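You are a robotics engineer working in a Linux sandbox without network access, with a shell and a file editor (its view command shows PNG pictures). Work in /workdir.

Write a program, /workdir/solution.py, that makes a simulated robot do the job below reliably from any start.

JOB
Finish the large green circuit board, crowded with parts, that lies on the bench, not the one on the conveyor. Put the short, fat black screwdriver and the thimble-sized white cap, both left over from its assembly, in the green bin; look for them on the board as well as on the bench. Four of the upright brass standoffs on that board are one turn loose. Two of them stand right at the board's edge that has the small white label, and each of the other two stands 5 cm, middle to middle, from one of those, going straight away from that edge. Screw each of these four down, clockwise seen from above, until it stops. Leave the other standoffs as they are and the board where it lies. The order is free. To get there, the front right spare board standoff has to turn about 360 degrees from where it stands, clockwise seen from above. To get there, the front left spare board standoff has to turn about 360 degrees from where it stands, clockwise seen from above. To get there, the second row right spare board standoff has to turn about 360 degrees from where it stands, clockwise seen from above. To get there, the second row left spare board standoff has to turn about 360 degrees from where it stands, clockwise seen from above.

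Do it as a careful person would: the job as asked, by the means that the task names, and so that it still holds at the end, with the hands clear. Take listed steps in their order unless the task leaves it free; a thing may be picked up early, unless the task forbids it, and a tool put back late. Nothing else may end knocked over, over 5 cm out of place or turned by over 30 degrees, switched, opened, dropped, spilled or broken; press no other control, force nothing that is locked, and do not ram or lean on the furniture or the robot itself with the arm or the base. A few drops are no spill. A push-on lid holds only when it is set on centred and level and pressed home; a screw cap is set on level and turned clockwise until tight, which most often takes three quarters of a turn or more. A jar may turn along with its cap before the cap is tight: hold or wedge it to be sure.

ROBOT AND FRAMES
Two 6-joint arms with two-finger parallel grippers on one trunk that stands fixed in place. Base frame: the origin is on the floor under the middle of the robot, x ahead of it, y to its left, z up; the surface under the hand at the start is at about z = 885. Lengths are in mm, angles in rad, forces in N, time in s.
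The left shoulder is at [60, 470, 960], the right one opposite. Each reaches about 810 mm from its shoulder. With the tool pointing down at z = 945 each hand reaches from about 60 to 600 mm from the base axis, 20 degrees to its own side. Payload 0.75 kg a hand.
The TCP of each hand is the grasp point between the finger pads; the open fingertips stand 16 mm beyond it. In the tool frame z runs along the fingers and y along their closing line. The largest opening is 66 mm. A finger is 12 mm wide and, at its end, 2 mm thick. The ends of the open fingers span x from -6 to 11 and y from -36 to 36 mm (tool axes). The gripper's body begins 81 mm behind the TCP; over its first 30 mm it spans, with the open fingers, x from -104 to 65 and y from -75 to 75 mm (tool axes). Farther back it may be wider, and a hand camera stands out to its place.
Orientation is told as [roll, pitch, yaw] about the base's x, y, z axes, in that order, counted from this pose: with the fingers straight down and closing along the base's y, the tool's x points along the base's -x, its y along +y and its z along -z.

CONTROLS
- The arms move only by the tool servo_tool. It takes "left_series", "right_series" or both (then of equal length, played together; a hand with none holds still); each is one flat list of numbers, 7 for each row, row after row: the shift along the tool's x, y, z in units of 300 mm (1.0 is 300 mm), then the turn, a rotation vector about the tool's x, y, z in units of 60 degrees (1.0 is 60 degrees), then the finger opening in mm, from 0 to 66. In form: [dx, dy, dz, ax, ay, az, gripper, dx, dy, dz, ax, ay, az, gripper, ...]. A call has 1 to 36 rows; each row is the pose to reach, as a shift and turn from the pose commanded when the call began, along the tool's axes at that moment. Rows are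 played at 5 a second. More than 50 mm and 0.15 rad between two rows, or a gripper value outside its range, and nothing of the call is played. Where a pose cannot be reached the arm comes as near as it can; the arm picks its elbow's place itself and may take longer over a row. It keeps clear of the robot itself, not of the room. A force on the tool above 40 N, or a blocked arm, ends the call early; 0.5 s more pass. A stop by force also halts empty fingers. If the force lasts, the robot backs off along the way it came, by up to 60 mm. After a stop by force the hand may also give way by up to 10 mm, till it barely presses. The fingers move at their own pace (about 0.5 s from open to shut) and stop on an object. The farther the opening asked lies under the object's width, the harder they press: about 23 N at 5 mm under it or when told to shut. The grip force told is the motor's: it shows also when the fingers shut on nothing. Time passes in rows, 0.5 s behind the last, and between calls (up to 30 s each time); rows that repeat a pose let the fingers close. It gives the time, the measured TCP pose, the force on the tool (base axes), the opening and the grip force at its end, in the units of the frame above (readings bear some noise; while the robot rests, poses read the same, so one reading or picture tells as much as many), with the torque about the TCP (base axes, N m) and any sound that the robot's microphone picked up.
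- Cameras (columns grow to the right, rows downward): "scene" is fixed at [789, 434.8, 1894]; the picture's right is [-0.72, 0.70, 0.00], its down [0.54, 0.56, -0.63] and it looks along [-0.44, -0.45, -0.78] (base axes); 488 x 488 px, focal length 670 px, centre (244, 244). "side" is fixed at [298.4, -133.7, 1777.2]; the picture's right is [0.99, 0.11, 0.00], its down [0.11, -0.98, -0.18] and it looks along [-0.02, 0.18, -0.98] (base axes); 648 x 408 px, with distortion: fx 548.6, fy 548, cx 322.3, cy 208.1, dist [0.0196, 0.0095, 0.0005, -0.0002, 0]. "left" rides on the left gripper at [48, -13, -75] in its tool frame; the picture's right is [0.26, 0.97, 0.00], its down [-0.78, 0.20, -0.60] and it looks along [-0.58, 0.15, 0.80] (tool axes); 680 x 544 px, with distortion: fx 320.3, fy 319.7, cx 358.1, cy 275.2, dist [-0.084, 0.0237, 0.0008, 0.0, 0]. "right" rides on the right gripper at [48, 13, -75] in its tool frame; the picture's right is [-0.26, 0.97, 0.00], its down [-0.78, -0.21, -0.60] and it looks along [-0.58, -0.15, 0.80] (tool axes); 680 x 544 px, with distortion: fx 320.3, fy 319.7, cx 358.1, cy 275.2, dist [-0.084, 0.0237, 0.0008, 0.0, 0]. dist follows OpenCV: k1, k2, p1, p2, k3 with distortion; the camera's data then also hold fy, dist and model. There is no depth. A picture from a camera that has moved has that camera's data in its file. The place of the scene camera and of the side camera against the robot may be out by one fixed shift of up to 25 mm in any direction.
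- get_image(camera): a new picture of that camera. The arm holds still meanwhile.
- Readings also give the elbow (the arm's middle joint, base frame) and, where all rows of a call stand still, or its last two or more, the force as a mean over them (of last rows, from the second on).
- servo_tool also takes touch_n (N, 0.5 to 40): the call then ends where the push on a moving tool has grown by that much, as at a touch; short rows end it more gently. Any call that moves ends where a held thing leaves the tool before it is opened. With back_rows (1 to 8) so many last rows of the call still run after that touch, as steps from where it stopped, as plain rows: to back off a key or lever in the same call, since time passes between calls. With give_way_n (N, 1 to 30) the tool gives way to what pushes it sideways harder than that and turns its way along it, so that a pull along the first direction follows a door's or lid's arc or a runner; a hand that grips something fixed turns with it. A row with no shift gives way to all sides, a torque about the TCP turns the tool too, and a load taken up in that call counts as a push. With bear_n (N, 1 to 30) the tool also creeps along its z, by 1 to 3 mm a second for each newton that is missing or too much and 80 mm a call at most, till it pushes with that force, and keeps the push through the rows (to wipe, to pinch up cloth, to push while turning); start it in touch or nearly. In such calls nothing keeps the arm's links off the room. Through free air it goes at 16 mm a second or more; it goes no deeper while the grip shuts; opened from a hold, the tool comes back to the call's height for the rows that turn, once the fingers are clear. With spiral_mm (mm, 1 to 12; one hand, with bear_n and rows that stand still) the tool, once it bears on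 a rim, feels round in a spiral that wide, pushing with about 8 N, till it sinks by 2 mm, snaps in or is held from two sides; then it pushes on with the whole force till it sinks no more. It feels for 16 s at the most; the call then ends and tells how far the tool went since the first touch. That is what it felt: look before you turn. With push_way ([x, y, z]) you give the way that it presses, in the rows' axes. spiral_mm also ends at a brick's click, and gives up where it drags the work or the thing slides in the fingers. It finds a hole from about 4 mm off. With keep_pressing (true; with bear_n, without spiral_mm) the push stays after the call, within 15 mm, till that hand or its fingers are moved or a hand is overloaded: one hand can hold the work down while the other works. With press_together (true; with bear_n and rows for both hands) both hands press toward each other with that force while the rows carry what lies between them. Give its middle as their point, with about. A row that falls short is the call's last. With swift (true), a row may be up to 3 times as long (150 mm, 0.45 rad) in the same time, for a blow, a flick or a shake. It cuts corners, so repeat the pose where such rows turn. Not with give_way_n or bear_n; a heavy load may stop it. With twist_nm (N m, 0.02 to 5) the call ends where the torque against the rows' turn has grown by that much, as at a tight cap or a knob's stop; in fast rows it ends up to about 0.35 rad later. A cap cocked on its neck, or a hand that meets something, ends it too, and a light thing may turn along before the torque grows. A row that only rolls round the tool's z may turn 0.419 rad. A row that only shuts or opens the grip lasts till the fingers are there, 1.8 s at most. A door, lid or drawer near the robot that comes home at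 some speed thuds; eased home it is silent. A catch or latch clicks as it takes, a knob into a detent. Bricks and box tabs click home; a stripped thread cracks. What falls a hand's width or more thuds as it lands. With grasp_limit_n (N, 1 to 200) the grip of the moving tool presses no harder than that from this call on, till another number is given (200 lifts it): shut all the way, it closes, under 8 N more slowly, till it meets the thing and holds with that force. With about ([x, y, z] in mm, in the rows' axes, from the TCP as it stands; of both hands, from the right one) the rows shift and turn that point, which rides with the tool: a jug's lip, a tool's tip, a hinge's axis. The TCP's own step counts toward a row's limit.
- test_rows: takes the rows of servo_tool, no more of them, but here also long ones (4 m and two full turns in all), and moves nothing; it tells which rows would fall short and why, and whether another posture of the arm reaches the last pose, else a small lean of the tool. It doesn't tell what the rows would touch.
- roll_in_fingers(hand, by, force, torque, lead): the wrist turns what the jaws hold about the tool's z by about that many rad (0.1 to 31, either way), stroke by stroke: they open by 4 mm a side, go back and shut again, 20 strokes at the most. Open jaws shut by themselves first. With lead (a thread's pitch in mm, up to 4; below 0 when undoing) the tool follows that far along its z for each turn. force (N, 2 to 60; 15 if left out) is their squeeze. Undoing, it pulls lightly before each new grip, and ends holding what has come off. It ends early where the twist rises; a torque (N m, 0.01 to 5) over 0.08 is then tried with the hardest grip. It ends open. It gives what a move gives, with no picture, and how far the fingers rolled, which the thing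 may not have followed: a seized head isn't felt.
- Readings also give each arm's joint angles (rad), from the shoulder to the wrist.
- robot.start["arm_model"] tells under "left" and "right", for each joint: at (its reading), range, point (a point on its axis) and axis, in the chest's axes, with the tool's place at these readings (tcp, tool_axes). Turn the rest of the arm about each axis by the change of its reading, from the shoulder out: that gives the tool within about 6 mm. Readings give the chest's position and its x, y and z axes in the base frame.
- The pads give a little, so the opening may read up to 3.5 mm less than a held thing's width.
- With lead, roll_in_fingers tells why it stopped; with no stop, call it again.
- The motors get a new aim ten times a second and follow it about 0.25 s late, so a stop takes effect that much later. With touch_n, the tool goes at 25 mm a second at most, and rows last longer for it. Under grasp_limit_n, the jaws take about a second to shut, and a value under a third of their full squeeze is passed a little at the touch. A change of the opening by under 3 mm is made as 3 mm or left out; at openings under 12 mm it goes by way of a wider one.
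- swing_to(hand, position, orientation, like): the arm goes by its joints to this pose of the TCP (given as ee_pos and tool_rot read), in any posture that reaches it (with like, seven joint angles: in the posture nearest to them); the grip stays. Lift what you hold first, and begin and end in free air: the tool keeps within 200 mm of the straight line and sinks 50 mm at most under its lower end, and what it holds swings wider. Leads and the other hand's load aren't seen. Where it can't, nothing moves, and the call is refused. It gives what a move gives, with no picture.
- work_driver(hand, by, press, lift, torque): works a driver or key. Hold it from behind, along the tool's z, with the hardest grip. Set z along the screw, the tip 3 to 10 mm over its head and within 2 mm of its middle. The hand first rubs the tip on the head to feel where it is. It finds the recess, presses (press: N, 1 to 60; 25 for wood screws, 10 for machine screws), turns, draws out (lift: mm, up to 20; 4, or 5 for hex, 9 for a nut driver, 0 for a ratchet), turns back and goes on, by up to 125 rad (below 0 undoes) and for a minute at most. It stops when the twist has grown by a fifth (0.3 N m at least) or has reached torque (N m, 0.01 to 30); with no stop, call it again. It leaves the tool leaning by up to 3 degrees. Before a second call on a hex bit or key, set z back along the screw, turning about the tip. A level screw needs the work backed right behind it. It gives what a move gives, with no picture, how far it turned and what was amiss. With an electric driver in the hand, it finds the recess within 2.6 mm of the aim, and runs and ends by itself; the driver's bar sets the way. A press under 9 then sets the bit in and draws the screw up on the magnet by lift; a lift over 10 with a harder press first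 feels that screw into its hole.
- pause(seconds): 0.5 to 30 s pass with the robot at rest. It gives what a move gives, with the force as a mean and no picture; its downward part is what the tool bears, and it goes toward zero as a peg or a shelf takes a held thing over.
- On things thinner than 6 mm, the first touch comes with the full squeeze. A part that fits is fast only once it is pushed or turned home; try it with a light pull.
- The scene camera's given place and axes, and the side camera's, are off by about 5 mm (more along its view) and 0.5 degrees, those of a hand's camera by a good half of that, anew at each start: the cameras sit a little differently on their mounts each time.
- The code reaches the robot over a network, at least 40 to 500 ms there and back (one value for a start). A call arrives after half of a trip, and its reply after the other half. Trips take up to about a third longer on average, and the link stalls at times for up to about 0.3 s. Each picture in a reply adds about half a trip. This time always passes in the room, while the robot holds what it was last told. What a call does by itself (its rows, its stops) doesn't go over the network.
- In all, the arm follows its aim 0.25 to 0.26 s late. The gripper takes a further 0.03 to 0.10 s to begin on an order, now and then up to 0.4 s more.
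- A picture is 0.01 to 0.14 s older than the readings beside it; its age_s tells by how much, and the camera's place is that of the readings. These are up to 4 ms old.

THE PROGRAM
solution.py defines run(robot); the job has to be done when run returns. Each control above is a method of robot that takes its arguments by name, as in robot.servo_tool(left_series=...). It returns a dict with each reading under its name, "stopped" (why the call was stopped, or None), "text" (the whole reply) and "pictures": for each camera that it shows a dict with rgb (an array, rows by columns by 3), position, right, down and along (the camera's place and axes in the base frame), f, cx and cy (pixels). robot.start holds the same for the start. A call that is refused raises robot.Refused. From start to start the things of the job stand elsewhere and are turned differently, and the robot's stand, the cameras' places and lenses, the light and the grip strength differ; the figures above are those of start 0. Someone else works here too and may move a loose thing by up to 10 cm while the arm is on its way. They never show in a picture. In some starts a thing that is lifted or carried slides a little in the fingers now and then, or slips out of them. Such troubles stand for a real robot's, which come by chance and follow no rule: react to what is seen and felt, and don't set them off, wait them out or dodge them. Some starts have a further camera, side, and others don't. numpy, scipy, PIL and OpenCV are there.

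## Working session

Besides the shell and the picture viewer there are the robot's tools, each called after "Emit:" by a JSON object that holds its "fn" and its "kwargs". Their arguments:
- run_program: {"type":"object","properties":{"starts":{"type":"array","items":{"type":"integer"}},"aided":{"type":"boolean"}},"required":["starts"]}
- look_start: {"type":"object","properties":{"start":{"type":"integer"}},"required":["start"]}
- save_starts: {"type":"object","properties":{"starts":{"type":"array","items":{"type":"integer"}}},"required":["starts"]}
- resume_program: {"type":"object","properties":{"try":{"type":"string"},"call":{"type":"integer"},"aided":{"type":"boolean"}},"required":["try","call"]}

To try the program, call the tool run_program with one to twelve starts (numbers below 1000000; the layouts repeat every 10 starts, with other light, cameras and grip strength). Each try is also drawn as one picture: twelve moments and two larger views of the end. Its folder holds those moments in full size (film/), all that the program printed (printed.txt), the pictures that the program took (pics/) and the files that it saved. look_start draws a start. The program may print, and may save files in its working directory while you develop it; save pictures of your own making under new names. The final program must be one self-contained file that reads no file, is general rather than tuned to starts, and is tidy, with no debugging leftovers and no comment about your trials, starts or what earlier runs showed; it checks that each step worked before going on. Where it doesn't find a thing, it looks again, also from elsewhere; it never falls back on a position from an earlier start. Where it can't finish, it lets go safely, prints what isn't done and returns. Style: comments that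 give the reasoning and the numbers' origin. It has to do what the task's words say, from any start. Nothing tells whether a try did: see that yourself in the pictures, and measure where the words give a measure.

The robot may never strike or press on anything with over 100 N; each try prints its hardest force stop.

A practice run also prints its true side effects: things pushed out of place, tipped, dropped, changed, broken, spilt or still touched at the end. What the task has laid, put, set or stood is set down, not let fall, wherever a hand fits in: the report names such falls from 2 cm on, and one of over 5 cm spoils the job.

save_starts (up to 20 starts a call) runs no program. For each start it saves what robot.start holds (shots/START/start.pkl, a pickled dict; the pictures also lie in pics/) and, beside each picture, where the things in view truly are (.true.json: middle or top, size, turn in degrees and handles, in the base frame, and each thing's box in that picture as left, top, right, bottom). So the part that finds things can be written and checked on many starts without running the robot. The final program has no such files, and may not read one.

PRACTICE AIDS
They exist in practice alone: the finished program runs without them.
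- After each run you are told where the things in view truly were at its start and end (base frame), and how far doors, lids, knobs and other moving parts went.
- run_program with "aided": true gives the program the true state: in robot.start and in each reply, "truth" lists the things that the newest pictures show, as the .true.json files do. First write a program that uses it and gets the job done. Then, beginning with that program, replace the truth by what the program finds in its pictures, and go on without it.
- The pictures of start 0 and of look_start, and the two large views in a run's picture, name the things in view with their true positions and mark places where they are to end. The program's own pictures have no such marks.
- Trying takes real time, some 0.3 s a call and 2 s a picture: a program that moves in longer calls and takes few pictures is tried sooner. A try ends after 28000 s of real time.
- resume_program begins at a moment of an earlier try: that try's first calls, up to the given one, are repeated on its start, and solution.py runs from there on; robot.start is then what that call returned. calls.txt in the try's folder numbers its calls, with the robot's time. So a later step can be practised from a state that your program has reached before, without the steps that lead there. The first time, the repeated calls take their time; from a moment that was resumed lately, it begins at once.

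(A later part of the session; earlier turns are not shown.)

```bash
cd /workdir && for s in 110 111 112 113 114 115 116 117 118 119; do echo "$s: $(cat runs/024_start$s/printed.txt | tr '\n' '|')"; done; ls runs/024_start110; python - <<'EOF'
import numpy as np
R={110:((353,-125,13),(354,-121,-179),(321,-146)),111:((376,-181,87),(378,-163,-93),(372,-232)),112:((384,-113,-92),(385,-108,-91),(360,-143)),113:((282,-257,111),(285,-270,111),(295,-222)),114:((426,-162,-156),(442,-157,-154),(377,-170)),115:((338,-104,-60),(335,-98,-59),(374,-145)),116:((319,-228,6),(303,-229,7),(374,-222)),117:((423,-225,119),(430,-242,121),(396,-181)),118:((332,-284,-87),(332,-281,-87),(309,-313)),119:((397,-197,7),(388,-196,9),(429,-217))}
for k,(b,s,c) in R.items():
    a=np.radians(b[2]); M=np.array([[np.cos(a),np.sin(a)],[-np.sin(a),np.cos(a)]])
    print(k,'screwdriver in bin frame',np.round(M@(np.subtract(s[:2],b[:2]))),'cap',np.round(M@np.subtract(c,b[:2])),'(floor half 72 x 44)')
EOF
```

```text
110: All four standoffs are screwed down; the screwdriver and the cap are in the bin.|
111: All four standoffs are screwed down; the screwdriver and the cap are in the bin.|
112: All four standoffs are screwed down; the screwdriver and the cap are in the bin.|
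113: All four standoffs are screwed down; the screwdriver and the cap are in the bin.|
114: All four standoffs are screwed down; the screwdriver and the cap are in the bin.|
115: All four standoffs are screwed down; the screwdriver and the cap are in the bin.|
116: All four standoffs are screwed down; the screwdriver and the cap are in the bin.|
117: All four standoffs are screwed down; the screwdriver and the cap are in the bin.|
118: All four standoffs are screwed down; the screwdriver and the cap are in the bin.|
119: All four standoffs are screwed down; the screwdriver and the cap are in the bin.|
calls.txt
film
film.png
pics
printed.txt
solution.py
110 screwdriver in bin frame [2. 4.] cap [-36. -13.] (floor half 72 x 44)
111 screwdriver in bin frame [18. -1.] cap [-51.   1.] (floor half 72 x 44)
112 screwdriver in bin frame [-5.  1.] cap [ 31. -23.] (floor half 72 x 44)
113 screwdriver in bin frame [-13.   2.] cap [ 28. -25.] (floor half 72 x 44)
114 screwdriver in bin frame [-17.   2.] cap [ 48. -13.] (floor half 72 x 44)
115 screwdriver in bin frame [-7.  0.] cap [54. 11.] (floor half 72 x 44)
116 screwdriver in bin frame [-16.   1.] cap [55.  0.] (floor half 72 x 44)
117 screwdriver in bin frame [-18.   2.] cap [52.  2.] (floor half 72 x 44)
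118 screwdriver in bin frame [-3.  0.] cap [ 28. -24.] (floor half 72 x 44)
119 screwdriver in bin frame [-9.  2.] cap [ 29. -24.] (floor half 72 x 44)
```

View /workdir/runs/024_start110/film.png

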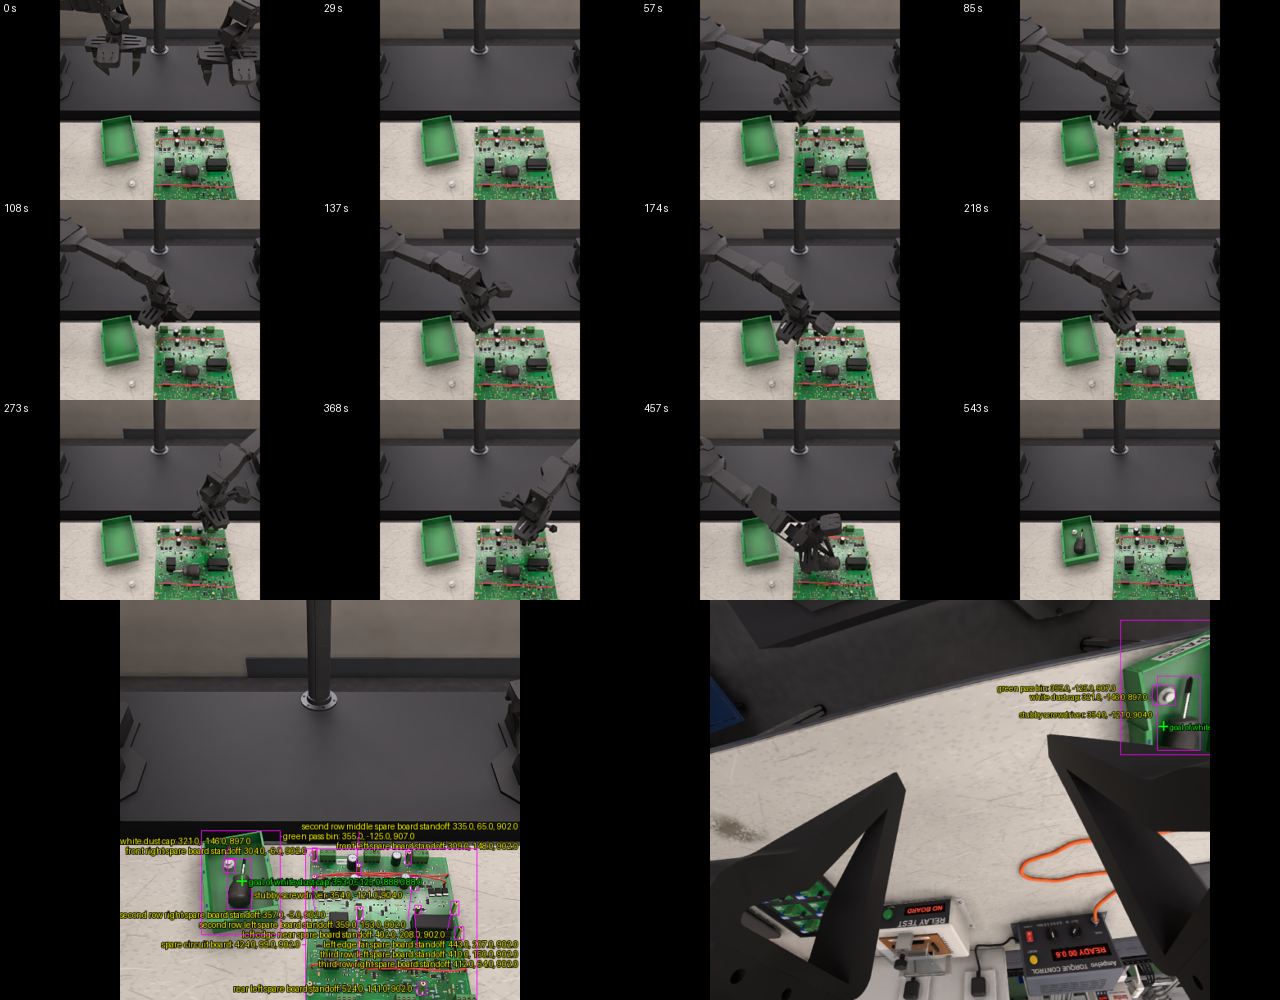

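```bash
cd /workdir && cat src/a_geom.py src/b_board.py
```

```text
"""Finishes the green circuit board on the bench: screws its four loose standoffs down, and puts the leftover
screwdriver and cap in the green bin.

The arms are soft and their readings are off by millimetres and degrees, while a standoff is only 6 mm across. So
all is measured with the hand cameras, against the board: its eleven standoffs form a pattern that no other thing
has, and each arm and its camera are first calibrated on it. "World" below is the base frame as corrected that way.
Each grasp is aimed once more from just above, and each step is checked by what the fingers feel or the camera
sees. A step that fails raises Trouble and is begun anew with a fresh look.

Lengths are in mm, angles in rad, forces in N. Brightness is a share of the bare bench's. The shapes and shades of
the things are measured on pictures of them; the hand's sizes and the limits of a call are from the robot's
description.
"""
import contextlib
import copy
import itertools

import cv2
import numpy as np
from scipy.optimize import least_squares
from scipy.spatial.transform import Rotation

BENCH = 885.0                      # height of the bench top
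UP = np.array([0.0, 0.0, 1.0])
DOWN = np.diag([-1.0, 1.0, -1.0])  # the tool's axes with the fingers straight down
TIP = 16.5                         # how far the fingertips stand beyond the TCP
OPEN = 66.0                        # the largest opening
# Greatest distance from shoulder to wrist. In an arm that is stretched further, the joints' friction alone reads
# as the 40 N that stop a move.
REACH = 585.0

# The board's frame has its origin in the board's middle; u points away from the edge with the white label, v to the
# left of that. The first two standoffs are the ones at that edge, the next two stand 5 cm behind them.
BOARD_HALF = np.array([128.0, 114.0])
STANDOFF_TOP = BENCH + 32.5
STANDOFFS = np.array([
    [-119.0, -107.8], [-116.0, 47.0], [-66.0, -106.3], [-66.0, 52.0], [-89.0, -36.1],
    [-15.6, 49.9], [-12.0, -36.1], [-24.0, 108.0], [17.0, 108.0], [102.0, -107.8], [98.9, 43.2]])


class Trouble(Exception):
    """A step did not work and could not be mended on the spot."""


# ======================================================================================================== geometry

def turn(vector):
    """The rotation matrix of a rotation vector."""
    return cv2.Rodrigues(np.asarray(vector, float))[0]


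def turn_vector(matrix):
    return Rotation.from_matrix(matrix).as_rotvec()


def heading(angle):
    return np.array([np.cos(angle), np.sin(angle), 0.0])


def norm(v):
    return np.linalg.norm(v, axis=-1)


def grid(centre, half, step, z):
    """A level square of points at height z; rows go along x, columns along y."""
    t = np.arange(-half, half + step / 2, step)
    x, y = np.meshgrid(centre[0] + t, centre[1] + t, indexing="ij")
    return np.dstack([x, y, np.full_like(x, z)])


class Place:
    """Where something lies on the bench, how it is turned, and how well the picture bore that out."""

    def __init__(self, xy, yaw=0.0, score=0.0):
        self.xy, self.yaw, self.score = np.array(xy[:2], float), float(yaw), float(score)

    def world(self, points):
        return np.asarray(points, float) @ turn(UP * self.yaw).T + [*self.xy, 0.0]

    def local(self, points):
        return (np.asarray(points, float) - [*self.xy, 0.0]) @ turn(UP * self.yaw)


class View:
    """A picture and its camera, which stands at c with the axes R."""

    def __init__(self, picture):
        self.K = np.array([[picture["f"], 0, picture["cx"]], [0, picture["fy"], picture["cy"]], [0, 0, 1.0]])
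        self.dist = np.array(picture["dist"], float)
        axes = np.column_stack([picture["right"], picture["down"], picture["along"]])
        self.R = Rotation.from_matrix(axes).as_matrix()
        self.c = np.array(picture["position"], float)
        # Most bright, pale pixels are bench. Dividing by their colour takes out the light and the camera's cast.
        rgb = picture["rgb"].astype(np.float32)
        pixels = rgb[::4, ::4].reshape(-1, 3)
        high, low = pixels.max(1), pixels.min(1)
        pale = pixels[(low >= 0.7 * high) & (low >= 0.6 * np.percentile(low, 97))]
        self.image = rgb / np.maximum(np.median(pale if len(pale) else pixels, 0), 1.0)

    def project(self, points):
        """The pixels of world points, by OpenCV's lens model. Points behind or far beside the lens fall outside."""
        cam = (np.asarray(points, float) - self.c) @ self.R
        depth = np.maximum(cam[..., 2], 1e-3)
        x, y = cam[..., 0] / depth, cam[..., 1] / depth
        r2 = np.minimum(x * x + y * y, 4.0)
        k1, k2, p1, p2, k3 = self.dist
        gain = 1 + r2 * (k1 + r2 * (k2 + r2 * k3))
        u = x * gain + 2 * p1 * x * y + p2 * (r2 + 2 * x * x)
        v = y * gain + 2 * p2 * x * y + p1 * (r2 + 2 * y * y)
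        return np.stack([self.K[0, 0] * u + self.K[0, 2], self.K[1, 1] * v + self.K[1, 2]], -1)

    def on_plane(self, pixels, z):
        """The world points at height z that the pixels show."""
        pixels = np.asarray(pixels, float).reshape(-1, 1, 2)
        flat = cv2.undistortPointsIter(pixels, self.K, self.dist, None, None, (3, 20, 1e-4))[:, 0]
        rays = np.column_stack([flat, np.ones(len(flat))]) @ self.R.T
        return self.c + rays * ((z - self.c[2]) / np.minimum(rays[:, 2], -1e-3))[:, None]

    def middle(self, z):
        """The point at height z amid the upper part of the picture, which the fingers leave free."""
        return self.on_plane([[self.K[0, 2], 170]], z)[0]


def sample(image, pixels, how=cv2.INTER_LINEAR):
    """The image at an array of pixels; zero outside it."""
    pixels = np.clip(pixels, -9, 9999).astype(np.float32)
    return cv2.remap(image, pixels[..., 0], pixels[..., 1], how)


def shifted(image, rows, columns):
    return cv2.warpAffine(image, np.float32([[1, 0, -columns], [0, 1, -rows]]), image.shape[1::-1])


# ================================================================================================ seeing the board

def standoff_tops(board):
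    return board.world(np.column_stack([STANDOFFS, np.full(len(STANDOFFS), STANDOFF_TOP)]))


def find_rings(view, centre, half, step=0.4, close=False):
    """Pixels of what looks like a standoff's top, a brass ring round a dark hole; the 30 clearest, best first.

    The picture is laid out on the plane of the tops, where all rings have the same size: 2.3 mm is halfway between
    the hole and the rim. A ring is brighter than its middle on all sides, which an edge or a corner is not.
    """
    plane = grid(centre, half, step, STANDOFF_TOP)
    flat = sample(view.image, view.project(plane), cv2.INTER_CUBIC)
    light = cv2.GaussianBlur(0.6 * flat[..., 0] + 0.4 * flat[..., 1], (0, 0), 0.35 / step)
    yellow = flat[..., 0] - flat[..., 2]
    darkest, ring, brass = np.full_like(light, np.inf), np.zeros_like(light), np.zeros_like(light)
    for angle in np.arange(12) * np.pi / 6:
        offset = 2.3 / step * heading(angle)[:2]
        there = shifted(light, *offset)
        darkest = np.minimum(darkest, there)
        ring += there / 12
        brass += shifted(yellow, *offset) / 12
    score = (darkest - light) / (ring + 0.1)
    peaks = score == cv2.dilate(score, np.ones((9, 9)))
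    if close:
        # From close by the hole is sharp, but the ring may be dim in the hand's shadow or gleam white.
        peaks &= (score > 0.24) & (ring > 0.12) & ((brass > 0.1 * ring) | (ring > 1.0))
    else:
        # From afar the hole is blurred and faint, so the ring has to be bright and pale yellow.
        peaks &= (score > 0.1) & (ring > 0.55) & (brass > 0.04 * ring) & (brass < 0.5 * ring)
        score = score * ring
    found, hole, span = [], ring - light, np.arange(-3, 4)
    for i, j in np.argwhere(peaks[3:-3, 3:-3]) + 3:
        # The centroid of the hole's darkest part places it to a fraction of a cell.
        weight = hole[i - 3:i + 4, j - 3:j + 4]
        weight = np.maximum(weight - 0.6 * weight.max(), 0)
        middle = np.array([weight.sum(1) @ span, weight.sum(0) @ span, 0]) / weight.sum()
        found.append((score[i, j], plane[i, j] + step * middle))
    found.sort(key=lambda item: -item[0])
    return view.project(np.array([point for _, point in found[:30]]).reshape(-1, 3))


def pair_up(view, tops, rings, tolerance):
    """Which of the tops have a ring within the tolerance, and the clearest such ring of each."""
    if not len(rings):
        return np.zeros(0, int), rings
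    near = norm(view.on_plane(rings, STANDOFF_TOP)[None] - tops[:, None]) < tolerance
    seen = np.nonzero(near.any(1))[0]
    return seen, rings[near.argmax(1)[seen]]


def align(view, points, pixels):
    """Moves the view's camera till the points fall on the pixels.

    The terms are scaled by what is to be expected: 0.4 px for a ring, 0.06 rad and 30 mm for an uncalibrated camera.
    """
    R, c = view.R, view.c

    def misfit(x):
        view.R, view.c = turn(x[:3]) @ R, c + x[3:]
        return np.r_[(view.project(points) - pixels).ravel() / 0.4, x[:3] / 0.06, x[3:] / 30.0]

    misfit(least_squares(misfit, np.zeros(6), x_scale=[0.01] * 3 + [1.0] * 3, loss="soft_l1").x)


def recognise_board(view):
    """Finds the pattern of standoffs anywhere in a view. Gives (place, standoffs seen, their pixels) or None.

    Each pair of rings is tried as each pair of standoffs, in complex numbers, where one factor turns and scales.
    The camera may be some degrees off, so this first match allows 15 % in scale and 7 mm in place. The ten best are
    then tested hard: with the camera aligned, five or more standoffs must lie within 0.7 mm of a ring.
    """
    rings = find_rings(view, view.middle(STANDOFF_TOP), 280, 0.5)
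    if len(rings) < 5:
        return None
    seen = view.on_plane(rings, STANDOFF_TOP) @ [1, 1j, 0]
    model = STANDOFFS @ [1, 1j]
    i, j = np.triu_indices(len(seen), 1)
    k, m = np.array(list(itertools.permutations(range(len(model)), 2))).T
    factor = (seen[j] - seen[i])[:, None] / (model[m] - model[k])
    a, b = np.nonzero(np.abs(np.abs(factor) - 1) < 0.15)
    factor = factor[a, b]
    origin = seen[i[a]] - factor * model[k[b]]
    apart = np.abs((origin[:, None] + factor[:, None] * model)[..., None] - seen)
    votes = np.maximum(0, 1 - (apart.min(2) / 7) ** 2).sum(1)
    R, c, best = view.R, view.c, None
    for guess in np.argsort(-votes)[:10]:
        board = Place([origin[guess].real, origin[guess].imag], np.angle(factor[guess]))
        tops = standoff_tops(board)
        which = np.nonzero(apart[guess].min(1) < 4)[0]
        pixels = rings[apart[guess].argmin(1)[which]]
        for tolerance in (4.0, 1.5, 0.7):
            if len(which) < 3:
                break
            view.R, view.c = R, c
            align(view, tops[which], pixels)
            which, pixels = pair_up(view, tops, rings, tolerance)
        # A match that needs the camera tilted by twice the 6 degrees that it may be off is a chance one.
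        plausible = norm(turn_vector(view.R @ R.T)[:2]) < 0.2 and abs(view.c[2] - c[2]) < 35
        if plausible and len(which) >= (len(best[1]) + 1 if best else 5):
            best = board, which, pixels
    view.R, view.c = R, c
    return best


def follow_board(view, board, target=None):
    """Updates the place of the board from a close view. Gives (place, top of the target standoff) or None.

    The board is loose and may have been pushed a little. The fit expects 5 mm and 0.02 rad of that, and leaves 1.5 mm
    in height and 0.006 rad in tilt for what the calibration has missed. Rings that stay over three times their 0.6 px
    off are false and dropped one by one; the target never is, since it is what the fingers go to.
    """
    tops = standoff_tops(board)
    which, pixels = pair_up(view, tops, find_rings(view, board.xy, 160, close=True), 7.0)
    pivot = tops.mean(0) if target is None else tops[target]

    def misfit(x):
        points = (tops[which] - pivot) @ turn(x[:3]).T + pivot + x[3:]
        return np.r_[x / [0.006, 0.006, 0.02, 5.0, 5.0, 1.5], (view.project(points) - pixels).ravel() / 0.6]

    while len(which) >= 3 or target in which:
        x = least_squares(misfit, np.zeros(6), x_scale=[0.01] * 3 + [1.0] * 3, loss="soft_l1").x
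        miss = norm(misfit(x)[6:].reshape(-1, 2))
        if miss.max() < 3:
            middle = turn(UP * x[2]) @ (np.append(board.xy, STANDOFF_TOP) - pivot) + pivot + x[3:]
            return Place(middle, board.yaw + x[2]), pivot + x[3:]
        worst = (miss * (which != target)).argmax()
        which, pixels = np.delete(which, worst), np.delete(pixels, worst, 0)
    return None


def hexagon_angle(view, top):
    """How a standoff is turned, up to a sixth of a turn; good to about 8 degrees.

    The flats lie 3.2 mm from the middle. The directions of the edges there, taken six times, all point the same way.
    The logarithm lets an edge in shadow count as much as one in the light.
    """
    points = grid(top, 6.0, 0.2, top[2])
    outward = ((points - top) @ [1, 1j, 0])[..., None]
    picture = np.log(np.maximum(sample(view.image, view.project(points), cv2.INTER_CUBIC), 0) + 0.1)
    along_x, along_y = np.gradient(cv2.GaussianBlur(picture, (0, 0), 0.6), axis=(0, 1))
    normal = np.arctan2(along_y, along_x)
    on_rim = np.exp(-((np.abs(outward) - 3.2) / 0.5) ** 2) * (np.abs(np.cos(normal - np.angle(outward))) > 0.8)
    return np.angle((on_rim * np.hypot(along_x, along_y) * np.exp(6j * normal)).sum()) / 6
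```

```bash
cd /workdir && cat src/c_arm.py src/e_plan.py
```

```text
# =========================================================================================================== an arm

JOINTS = [0, 1, 3, 4, 5, 6]  # of the seven angles that are read, the third belongs to no joint
SHOULDER = 1                 # the joint that lifts the whole arm
WRIST = 200.0                # from the wrist's bend to the TCP
SAFE = BENCH + 90            # a TCP this high keeps the fingertips 3 cm above the bin, the tallest thing about
# The errors that calibration finds, and how large each is expected to be: the zeros of the six joints; the arm's
# place against the board (wide in x and y, since the board's first place is rough); the camera's shift and its turn
# on the hand.
CALIBRATION_SPREAD = np.r_[0.1, 0.015, 0.02, 0.06, 0.04, 0.06, 50, 50, 5, 4, 4, 5, 0.005, 0.005, 0.005]


def finger_outline(width):
    """Points on three edges of each finger (tool frame): its end, its far inner edge and its near outer edge.

    Each comes with a second point a little further along the edge, always the same way round the finger, which tells
    the outside from the inside.
    """
    points, ahead = [], []
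    for side in (-1, 1):
        near = np.array([8.3, side * (width / 2 + 0.15), TIP])
        far = near - [10.0, 0, 0]
        for start, way, steps, sense in (
                (near, np.array([-1.0, 0, 0]), np.linspace(1.5, 8.5, 8), 1),
                (far, np.array([-0.15, 0, -1]), np.linspace(2, 7, 4), 1),
                (near + [0, side * 1.5, 0], np.array([0.2, side * 0.43, -1]), np.linspace(2, 18, 10), -1)):
            points += [start + t * way for t in steps]
            ahead += [start + (t + 0.01 * sense * side) * way for t in steps]
    return np.array(points), np.array(ahead)


def attitude(yaw, pitch=0.0):
    """The tool's axes with the fingers leaning from straight down toward the heading yaw, and closing across it."""
    return turn(UP * yaw) @ turn([0, -pitch, 0]) @ DOWN


class Arm:
    """One arm with its fingers and camera. Poses (p, R) are where the hand truly is, not what is read or commanded.

    q are the joint angles as read and aim those commanded. They differ by sag and friction, and way tells on which
    side of its friction each joint stands. The true angles differ from q by the errors that calibration finds.
    """

    def __init__(self, robot, side):
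        self.robot, self.side, self.state = robot, side, robot.start
        model = robot.start["arm_model"][side]
        chest, origin = np.array(robot.start["chest axes"]).T, np.array(robot.start["chest position"])
        self.q0 = np.array(model["at"])[JOINTS]
        self.limits = np.array(model["range"])[JOINTS]
        self.pivots = np.array(model["point"])[JOINTS] @ chest.T + origin
        self.axes = np.array(model["axis"])[JOINTS] @ chest.T
        self.axes /= norm(self.axes)[:, None]
        self.p0 = chest @ model["tcp"] + origin
        self.R0 = Rotation.from_matrix(chest @ np.array(model["tool_axes"]).T).as_matrix()
        self.start_view = View(robot.start["pictures"][side])
        self.mount_R = self.R0.T @ self.start_view.R
        self.mount_c = self.R0.T @ (self.start_view.c - self.p0)
        self.outward = np.sign(self.pivots[SHOULDER, 1])
        self.q, self.aim, self.way, self.grip = self.q0, self.q0, np.zeros(6), OPEN
        self.errors = np.zeros(15)
        self.prior, self.spread = np.zeros(15), CALIBRATION_SPREAD.copy()
        self.sightings, self.hidden, self.parked, self.adrift = [], None, False, False

    # ---- kinematics

    def chain(self, q):
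        """The TCP's place, axes and Jacobian at the angles q, by the robot's own model."""
        R, t, axes, pivots = np.eye(3), np.zeros(3), [], []
        for axis, pivot, angle in zip(self.axes, self.pivots, q - self.q0):
            axes.append(R @ axis)
            pivots.append(R @ pivot + t)
            step = turn(axis * angle)
            R, t = R @ step, t + R @ (pivot - step @ pivot)
        p = R @ self.p0 + t
        return p, R @ self.R0, np.vstack([np.cross(axes, p - pivots).T, np.transpose(axes)])

    def unchain(self, p, R, q):
        """The inverse of chain, by damped Newton steps from q; None out of reach. 300 mm count as 1 rad."""
        weight = np.r_[[1 / 300] * 3, [1.0] * 3]
        for _ in range(40):
            p1, R1, jacobian = self.chain(q)
            error = np.r_[p - p1, turn_vector(R @ R1.T)] * weight
            if norm(error) < 1e-5:
                return q
            jacobian = jacobian * weight[:, None]
            step = np.linalg.solve(jacobian.T @ jacobian + 1e-4 * np.eye(6), jacobian.T @ error)
            q = q + step * min(1.0, 0.5 / max(np.abs(step).max(), 1e-9))
        return None

    def pose(self, q=None):
        p, R, _ = self.chain((self.q if q is None else q) + self.errors[:6])
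        return p + self.errors[6:9], R

    def shoulder(self):
        return self.pivots[SHOULDER] + self.errors[6:9]

    def stretch(self, p, R):
        return norm(p - WRIST * R[..., 2] - self.shoulder())

    def joints_for(self, p, R, seed=None):
        """The readings at which the hand has this pose, or None where a joint would be within 0.05 of its end."""
        if seed is None:
            # Facing the point, elbow up and wrist bent down: the arm keeps this one posture throughout.
            out = p[:2] - self.shoulder()[:2]
            seed = np.array([-self.outward * np.arctan2(out[1], out[0]), 0.3, 1.2, 0, 1.6, 0])
            seed[5] = turn_vector(self.pose(seed)[1].T @ R)[2] * np.sign(self.axes[5] @ self.R0[:, 2])
        q = self.unchain(p - self.errors[6:9], R, seed + self.errors[:6])
        if q is None:
            return None
        q = q - self.errors[:6]
        inside = np.all((q > self.limits[:, 0] + 0.05) & (q < self.limits[:, 1] - 0.05))
        return q if inside else None

    def softness(self, q):
        """By how much each aim has to lead its joint: against gravity, and against friction either way.

        The figures, in mrad, are fitted to the gap between these arms' aims and readings. The shoulder's grow with
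        its load, that is with how far out the wrist is.
        """
        p, R = self.pose(q)
        radius = norm((p - WRIST * R[:, 2] - self.shoulder())[:2])
        sag = np.array([0, -0.049 * radius, -7.0, 0, 0, 0])
        friction = np.array([2.7, 3.5 + 0.033 * radius, 7.5, 2.6, 4.5, 2.8])
        return sag / 1000, friction / 1000

    # ---- motion

    def reading(self, name):
        return np.array(self.state[f"{self.side}_{name}"])

    def call(self, control, **arguments):
        """Calls a control, takes in the readings and tells why it was stopped, if it was."""
        try:
            self.state = getattr(self.robot, control)(**arguments)
        except self.robot.Refused as refusal:
            raise Trouble(f"the robot refused a move of the {self.side} arm: {refusal}") from refusal
        # The angles are told to 1 mrad, which is half a millimetre at the hand; the pose is told more finely.
        R = Rotation.from_euler("xyz", self.reading("tool_rot")).as_matrix() @ DOWN
        q = self.reading("joint angles")[JOINTS]
        exact = self.unchain(self.reading("ee_pos"), R, q)
        self.q = q if exact is None else exact
        return self.state["stopped"]

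    def command(self, aims, **options):
        """Plays joint aims as rows of servo_tool, split to stay under its 50 mm and 0.15 rad a row."""
        p0, R0, _ = self.chain(self.aim)
        rows = []
        for last, aim in zip([self.aim, *aims], aims):
            (p1, R1, _), (p2, R2, _) = self.chain(last), self.chain(aim)
            parts = 1 + int(max(norm(p2 - p1) / 45, norm(turn_vector(R1.T @ R2)) / 0.145))
            for part in range(parts):
                p, R, _ = self.chain(last + (aim - last) * (part + 1) / parts)
                rows += [*(R0.T @ (p - p0) / 300), *(turn_vector(R0.T @ R) / (np.pi / 3)), self.grip]
        stopped = self.call("servo_tool", **{f"{self.side}_series": [float(x) for x in rows]}, **options)
        self.aim = aims[-1]
        if stopped:
            # The robot has backed off by itself. Its aim can only be guessed until the arm is anchored again.
            self.aim, self.way, self.adrift = self.q + 0.7 * self.softness(self.q)[0], np.zeros(6), True
        return stopped

    def follow(self, path, **options):
        """Takes the joints along a path, each aim leading by the sag and by the friction in its direction.

        What the model leaves unexplained at the outset holds only nearby, so it fades over 0.2 rad of travel.
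        """
        sag, friction = self.softness(self.q)
        offset = np.clip(self.aim - self.q - sag - self.way * friction, -0.03, 0.03)
        held, aims = self.q, []
        for q in path:
            moving = np.abs(q - held) > 0.001
            self.way, held = np.where(moving, np.sign(q - held), self.way), np.where(moving, q, held)
            sag, friction = self.softness(q)
            aims.append(q + sag + self.way * friction + offset * np.exp(-norm((q - self.q)[:5]) / 0.2))
        stopped = self.command(aims + aims[-1:], **options)
        if stopped:
            raise Trouble(f"the {self.side} arm was {stopped}")

    def move(self, p, R, step=25.0, **options):
        """Moves in a straight line, by `step` mm and 0.08 rad a row at most. 30 such rows fit in one call."""
        start, start_R = self.pose()
        goal = self.joints_for(p, R)
        if goal is None:
            raise Trouble(f"the {self.side} hand cannot reach {np.round(p)}")
        swing = max(norm(turn_vector(start_R.T @ R)), abs(goal[5] - self.q[5]))
        count = int(np.ceil(max(norm(p - start) / step, swing / 0.08, 1)))
        path = []
        for s in np.arange(1, count + 1) / count:
            # The hand turns as the joints would turn it, so that the wrist never rolls round through its end stop.
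            q = self.q + s * (goal - self.q)
            straight = self.joints_for(start + s * (p - start), self.pose(q)[1], q)
            path.append(q if straight is None else straight)
        self.parked = False
        for first in range(0, count, 30):
            self.follow(path[first:first + 30], **options)

    def nudge(self, p, R):
        """Takes out 80 % of a small error, at the price of a slight lean: 1 mm counts as 0.04 rad.

        The shoulder stays out of it. Its friction is worth a centimetre at the hand, so it would stick and then jump.
        """
        here, here_R = self.pose()
        weight = np.array([1.0, 1.0, 1.0, 25.0, 25.0, 25.0])
        jacobian = self.chain(self.q + self.errors[:6])[2] * weight[:, None]
        jacobian[:, SHOULDER] = 0.0
        error = np.r_[p - here, turn_vector(R @ here_R.T)] * weight
        self.follow([self.q + 0.8 * np.linalg.lstsq(jacobian, error, rcond=None)[0]] * 2)

    def relax(self):
        """Takes the lead for friction out of the aims, so that no joint is left on the point of creeping on."""
        if self.way.any():
            slack, self.way = self.aim - self.way * self.softness(self.q)[1], np.zeros(6)
            self.command([slack] * 2)

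    def ease_down(self, p, R, tolerance=1.2):
        """Comes down to a pose in ever shorter steps, so as not to overshoot, and corrects what is left.

        The tolerance widens to 3 mm, which the open fingers still have to spare round each thing.
        """
        for height in (12.0, 4.0, 0.0):
            if self.pose()[0][2] > p[2] + height + 3:
                self.move(p + height * UP, R, step=4.0 + height / 3)
        self.relax()
        for allowed in np.linspace(tolerance, 3.0, 8):
            off = norm(self.pose()[0] - p)
            if off < allowed:
                return
            if off > 7:
                self.move(p, R, step=4.0)
            else:
                self.nudge(p, R)
            self.relax()

    def fingers(self, width, force=200.0):
        """Sets the opening and tells what it came to. A force of 200 means no limit."""
        self.grip = float(width)
        self.command([self.aim] * 2, grasp_limit_n=force)
        return self.opening()

    def opening(self):
        return float(self.reading("grip_width"))

    def roll(self, angle):
        """Turns the last joint alone; with the fingers down, a positive angle is clockwise seen from above."""
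        count = int(np.ceil(abs(angle) / 0.14))
        way = np.eye(6)[5] * np.sign(self.axes[5] @ self.R0[:, 2])
        return self.command([self.aim + way * angle * (i + 1) / count for i in range(count)])

    def rest_place(self):
        """High up near the arm's own shoulder, out of the other arm's way and view."""
        return self.pivots[SHOULDER] + [200, -130 * self.outward, 130]

    def anchor(self):
        """Makes the aim known. Rows count from it and no reading tells it, but swing_to sets it outright."""
        p = self.rest_place()
        self.call("swing_to", hand=self.side, position=p.tolist(), orientation=[0.0, 0.0, 0.0])
        self.aim, self.way, self.parked, self.adrift = self.unchain(p, DOWN, self.q), np.zeros(6), True, False

    def within_reach(self, p, R):
        """The point p, drawn in toward the shoulder at the same height as far as REACH asks."""
        wrist = p - WRIST * R[:, 2] - self.shoulder()
        allowed = np.sqrt(max(REACH ** 2 - wrist[2] ** 2, 0.0))
        return p - wrist * [1, 1, 0] * max(0.0, 1 - allowed / norm(wrist[:2]))

    def rise(self, z):
        p, R = self.pose()
        if p[2] < z - 3:
            self.move(self.within_reach(np.append(p[:2], z), R), R, step=12.0)

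    def travel(self, p, R):
        """Goes to a pose by way of a safe height, unless it is all but straight above or below."""
        here, here_R = self.pose()
        near = norm((p - here)[:2]) < 15 and norm(turn_vector(here_R.T @ R)) < 0.3
        if not near:
            self.rise(SAFE)
            if p[2] < SAFE - 3:
                self.move(self.within_reach(np.append(p[:2], SAFE), R), R)
        self.move(p, R)

    def park(self):
        if not self.parked:
            self.travel(self.rest_place(), DOWN)
            self.parked = True

    # ---- the hand's camera

    def place_camera(self, view):
        """Puts a view's camera where the present calibration says it was."""
        p, R = self.pose(view.q)
        view.c = p + R @ (self.mount_c + self.errors[9:12])
        view.R = R @ turn(self.errors[12:]) @ self.mount_R

    def look(self):
        view = View(self.robot.get_image(camera=self.side)["pictures"][self.side])
        R = view.R @ self.mount_R.T
        q = self.unchain(view.c - R @ self.mount_c, R, self.q)
        view.q = self.q = self.q if q is None else q
        view.arm = self
        self.place_camera(view)
        return view

    def vantage(self, point, distance, roll, lean, back):
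        """A pose that has the point `distance` beyond the TCP and `back` toward the middle of the picture.

        The hand leans outward as far as it takes to keep 30 mm of reach in hand, but by no more than 60 degrees.
        """
        out = point[:2] - self.shoulder()[:2]
        bearing = np.arctan2(out[1], out[0])
        for pitch in np.arange(lean, 1.05, 0.05):
            R = attitude(bearing, pitch) @ turn([0, 0, -roll])
            p = point - R @ [-back, 0, distance]
            if self.stretch(p, R) < REACH - 30 and self.joints_for(p, R) is not None:
                return p, R
        raise Trouble(f"the {self.side} hand cannot look at {np.round(point)}")

    def calibrate(self):
        """Fits the errors to all sightings of standoffs, and tells by how many pixels each is then missed.

        A ring is good to 0.7 px; the Cauchy loss keeps a false one from pulling the fit.
        """
        def misfit(errors):
            self.errors = errors
            parts = [(errors - self.prior) / self.spread]
            for view, points, pixels in self.sightings:
                self.place_camera(view)
                parts.append((view.project(points) - pixels).ravel() / 0.7)
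            return np.concatenate(parts)

        misfit(least_squares(misfit, self.errors, x_scale=self.spread, loss="cauchy", f_scale=2.5).x)
        return [norm(view.project(points) - pixels) for view, points, pixels in self.sightings]

    def find_fingers(self, views):
        """Measures where the camera sits against the fingertips, which the standoffs tell only poorly.

        Taking each pixel at its brightest over several views leaves only the black hand dark. The fingers' outline is
        slid over that picture, coarsely and then finely, to where it is darkest inside and brightest outside.
        """
        grey = cv2.GaussianBlur(np.max([view.image.mean(2) for view in views], 0), (0, 0), 0.7)
        view = copy.copy(views[0])
        view.R, view.c = self.mount_R, self.mount_c
        points, ahead = finger_outline(self.opening())
        along = view.project(ahead) - view.project(points)
        outward = along[:, ::-1] * [-1, 1] / norm(along)[:, None]
        shift = np.zeros(3)
        for reach, step, gap in ((13.0, 1.0, 3.0), (1.5, 0.15, 1.2)):
            t = np.arange(-reach, reach + step / 2, step)
            shifts = shift + np.array(list(itertools.product(t, t, t)))
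            pixels = view.project(points - shifts[:, None])
            outer, inner = (np.minimum(sample(grey, pixels + s * gap * outward), 1.0) for s in (1, -1))
            contrast = (outer - inner).mean(1)
            shift = shifts[contrast.argmax()]
        if contrast.max() > 0.25:
            self.prior[9:12], self.spread[9:12] = shift, [0.3, 0.3, 0.5]
            self.errors[9:12] = shift
        # The large dark areas are the hand itself, which must not be taken for the black screwdriver.
        dark = cv2.morphologyEx((grey < 0.45).astype(np.uint8), cv2.MORPH_OPEN, np.ones((5, 5)))
        _, labels, stats, _ = cv2.connectedComponentsWithStats(dark)
        self.hidden = cv2.dilate(dark * (stats[labels, cv2.CC_STAT_AREA] > 5000), np.ones((7, 7))) > 0


# ===================================================================================== choosing grasps and releases

# A plan is (cost, p, R). Costs are in rad of lean: straight down is surest, and leaning the fingers outward is what
# buys reach. All else that makes a plan risky is priced against that.
PITCHES = np.radians(np.arange(0, 43, 3))       # about the closing line; more would lay the hand's body on the parts
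BANKS = np.radians([0, -4, 4, -9, 9, -14, 14])  # across it, which is worse: the pads then meet the thing askew
RELEASE = 8.0                                   # how far the fingers open to let go; the bin has no room for more


def hand_points(width):
    """Points on the hand (tool frame): the tapering fingers, the front of the body, and the camera."""
    points = [[x, side * y, TIP - back]
              for back in range(0, 61, 5)
              for x in (-1.7 - 0.15 * back, 3.3, 8.3 + 0.2 * back)
              for y in (width / 2, width / 2 + 1.5 + 0.43 * back) for side in (-1, 1)]
    points += [[x, y, -81] for x in np.linspace(-104, 65, 8) for y in np.linspace(-75, 75, 7)]
    points += [[x, y, -70] for x in (35, 62) for y in (-30, 0, 30)]
    return np.array(points)


def boxes_at(place, boxes):
    """A thing's boxes in the world, as (x, y, yaw, half length, half width, top)."""
    return [[*place.world([(u0 + u1) / 2, (v0 + v1) / 2, 0])[:2], place.yaw, (u1 - u0) / 2, (v1 - v0) / 2, BENCH + top]
            for u0, u1, v0, v1, top in boxes]


def clearances(points, boxes):
    """Each point's distance to the nearest box; negative inside one."""
    x, y, yaw, half_u, half_v, top = np.transpose(boxes)
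    offset = ((points[:, :1] - x) + 1j * (points[:, 1:2] - y)) * np.exp(-1j * yaw)
    beyond = np.stack([np.abs(offset.real) - half_u, np.abs(offset.imag) - half_v, points[:, 2:] - top], -1)
    return (norm(np.maximum(beyond, 0)) + np.minimum(beyond.max(-1), 0)).min(1)


class Grip:
    """How a thing sits in the fingers (tool frame), and the pose at which it was taken.

    Closing centres the thing between the pads, so what offset it had along their closing line is dropped.
    """

    def __init__(self, thing, place, floor, p, R, width):
        self.thing, self.source, self.width = thing, (p, R), width
        self.pad = (place.world(thing.hold) + floor * UP - p) @ R * [1, 0, 1]
        self.body = (place.world(thing.balls[:, :3]) - place.world(thing.hold)) @ R + self.pad
        self.axis, self.up = heading(place.yaw) @ R, UP @ R
        self.middle = (self.body[0] + self.body[-1] + (thing.balls[-1, 3] - thing.balls[0, 3]) * self.axis) / 2

    def laid(self, p, R):
        """Where the thing comes to lie if it is let go at this pose."""
        axis = R @ self.axis
        return Place(p + R @ self.pad - self.thing.hold[0] * axis, np.arctan2(axis[1], axis[0]))

    def tilt(self, R):
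        """How far the cap is off upright, or the screwdriver off level, with the hand turned so."""
        if self.thing.round:
            return np.arccos(np.clip((R @ self.up)[..., 2], -1, 1))
        return np.abs(np.arcsin((R @ self.axis)[..., 2]))


def attitudes(yaws, thing, lean=0.0):
    """All (yaw, bank, pitch) to try with a pitch of at least `lean`, and their tool axes."""
    angles = np.array(list(itertools.product(yaws, BANKS[:1] if thing.round else BANKS, PITCHES[PITCHES >= lean])))
    return angles, Rotation.from_euler("ZXY", angles * [1, 1, -1]).as_matrix() @ DOWN


def choose(arm, costs, positions, turns, points, boxes, room, radii=0.0):
    """The cheapest of the poses that the arm reaches with the points (tool frame) clear of the boxes, or None.

    The last 20 mm of reach cost up to 0.3, as the arm is least exact there. Each millimetre of clearance short of
    `room`, at the pose or on the way down to it, costs 0.05, and three times that under the 3 mm that the hand may be
    off. The boxes are drawn generously, so only 3 mm inside one is ruled out.
    """
    stretch = arm.stretch(positions, turns)
    costs = np.where(stretch < REACH - 2, costs + 0.015 * np.maximum(stretch - (REACH - 20), 0), np.inf)
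    best, limit, boxes = None, 10.0, np.array(boxes)
    for i in np.argsort(costs):
        if costs[i] >= limit:
            break
        p, R = positions[i], turns[i]
        lift, placed = arm.within_reach(p + 50 * UP, R) - p, points @ R.T + p
        low = placed[:, 2] < BIN_RIM + room + 15
        margins = np.broadcast_to(radii, low.shape)[low]
        gap = room
        for share in (0, 0.3, 0.6):
            gap = (clearances(placed[low] + share * lift, boxes) - margins).min(initial=gap)
            cost = costs[i] + 0.05 * (room - gap) + 0.1 * max(3.0 - gap, 0.0)
            if gap < -3 or cost >= limit:
                break
        else:
            q = arm.joints_for(p, R)
            if q is not None and abs(q[5]) < 2.8:  # the last joint ends at 3.05; corrections need some of that
                best, limit = (cost, p, R), cost
    return best


def cheapest(plans):
    return min(filter(None, plans), key=lambda plan: plan[0], default=None)


def plan_grasp(arm, thing, place, floor, boxes, lean=0.0, room=10.0):
    """Puts the middle of the pads (3.3 mm along the tool's x) on the hold, with the tips 1.5 mm off the floor or more.

    Of equal grasps it prefers the deeper bite, and the hand facing away from its shoulder, amid its range of roll.
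    """
    yaws = np.radians(np.arange(0, 360, 15)) if thing.round else [place.yaw, place.yaw + np.pi]
    angles, turns = (np.concatenate([part] * len(thing.bites)) for part in attitudes(yaws, thing, lean))
    bites = np.repeat(thing.bites, len(angles) // len(thing.bites))
    hand, hold = hand_points(thing.opening), place.world(thing.hold) + floor * UP
    positions = hold - 3.3 * turns[:, :, 0] - (TIP - bites[:, None]) * turns[:, :, 2]
    positions[:, 2] = np.maximum(positions[:, 2], floor + 1.5 - (turns[:, 2] @ hand.T).min(1))
    out = hold - arm.shoulder()
    costs = angles[:, 2] + 2 * np.abs(angles[:, 1]) + 0.1 * (1 - np.cos(angles[:, 0] - np.arctan2(out[1], out[0])))
    return choose(arm, costs + 0.03 * (bites.max() - bites), positions, turns, hand, boxes, room)


def plan_release(arm, grip, spot, yaws, floor, boxes):
    """Brings the held thing over a spot, with its lowest point or the fingers' 1 mm above the floor.

    Here the thing's tilt matters more than the hand's: it should be set down as it stood. Beyond 0.4 rad the cap
    would topple, and the screwdriver's high end would drop by 3 cm.
    """
    thing, hand = grip.thing, hand_points(grip.width + RELEASE)
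    angles, turns = attitudes(yaws, thing)
    positions = np.append(spot[:2], 0) - turns @ grip.middle
    lowest = np.minimum((turns[:, 2] @ grip.body.T - thing.balls[:, 3]).min(1), (turns[:, 2] @ hand.T).min(1))
    positions[:, 2] = floor + 1.0 - lowest
    tilt = grip.tilt(turns)
    costs = 0.5 * angles[:, 2] + 2 * np.abs(angles[:, 1]) + 1.1 * tilt + 10 * (tilt > 0.4)
    radii = np.r_[np.zeros(len(hand)), thing.balls[:, 3]]
    return choose(arm, costs, positions, turns, np.vstack([hand, grip.body]), boxes, 12.0, radii)
```

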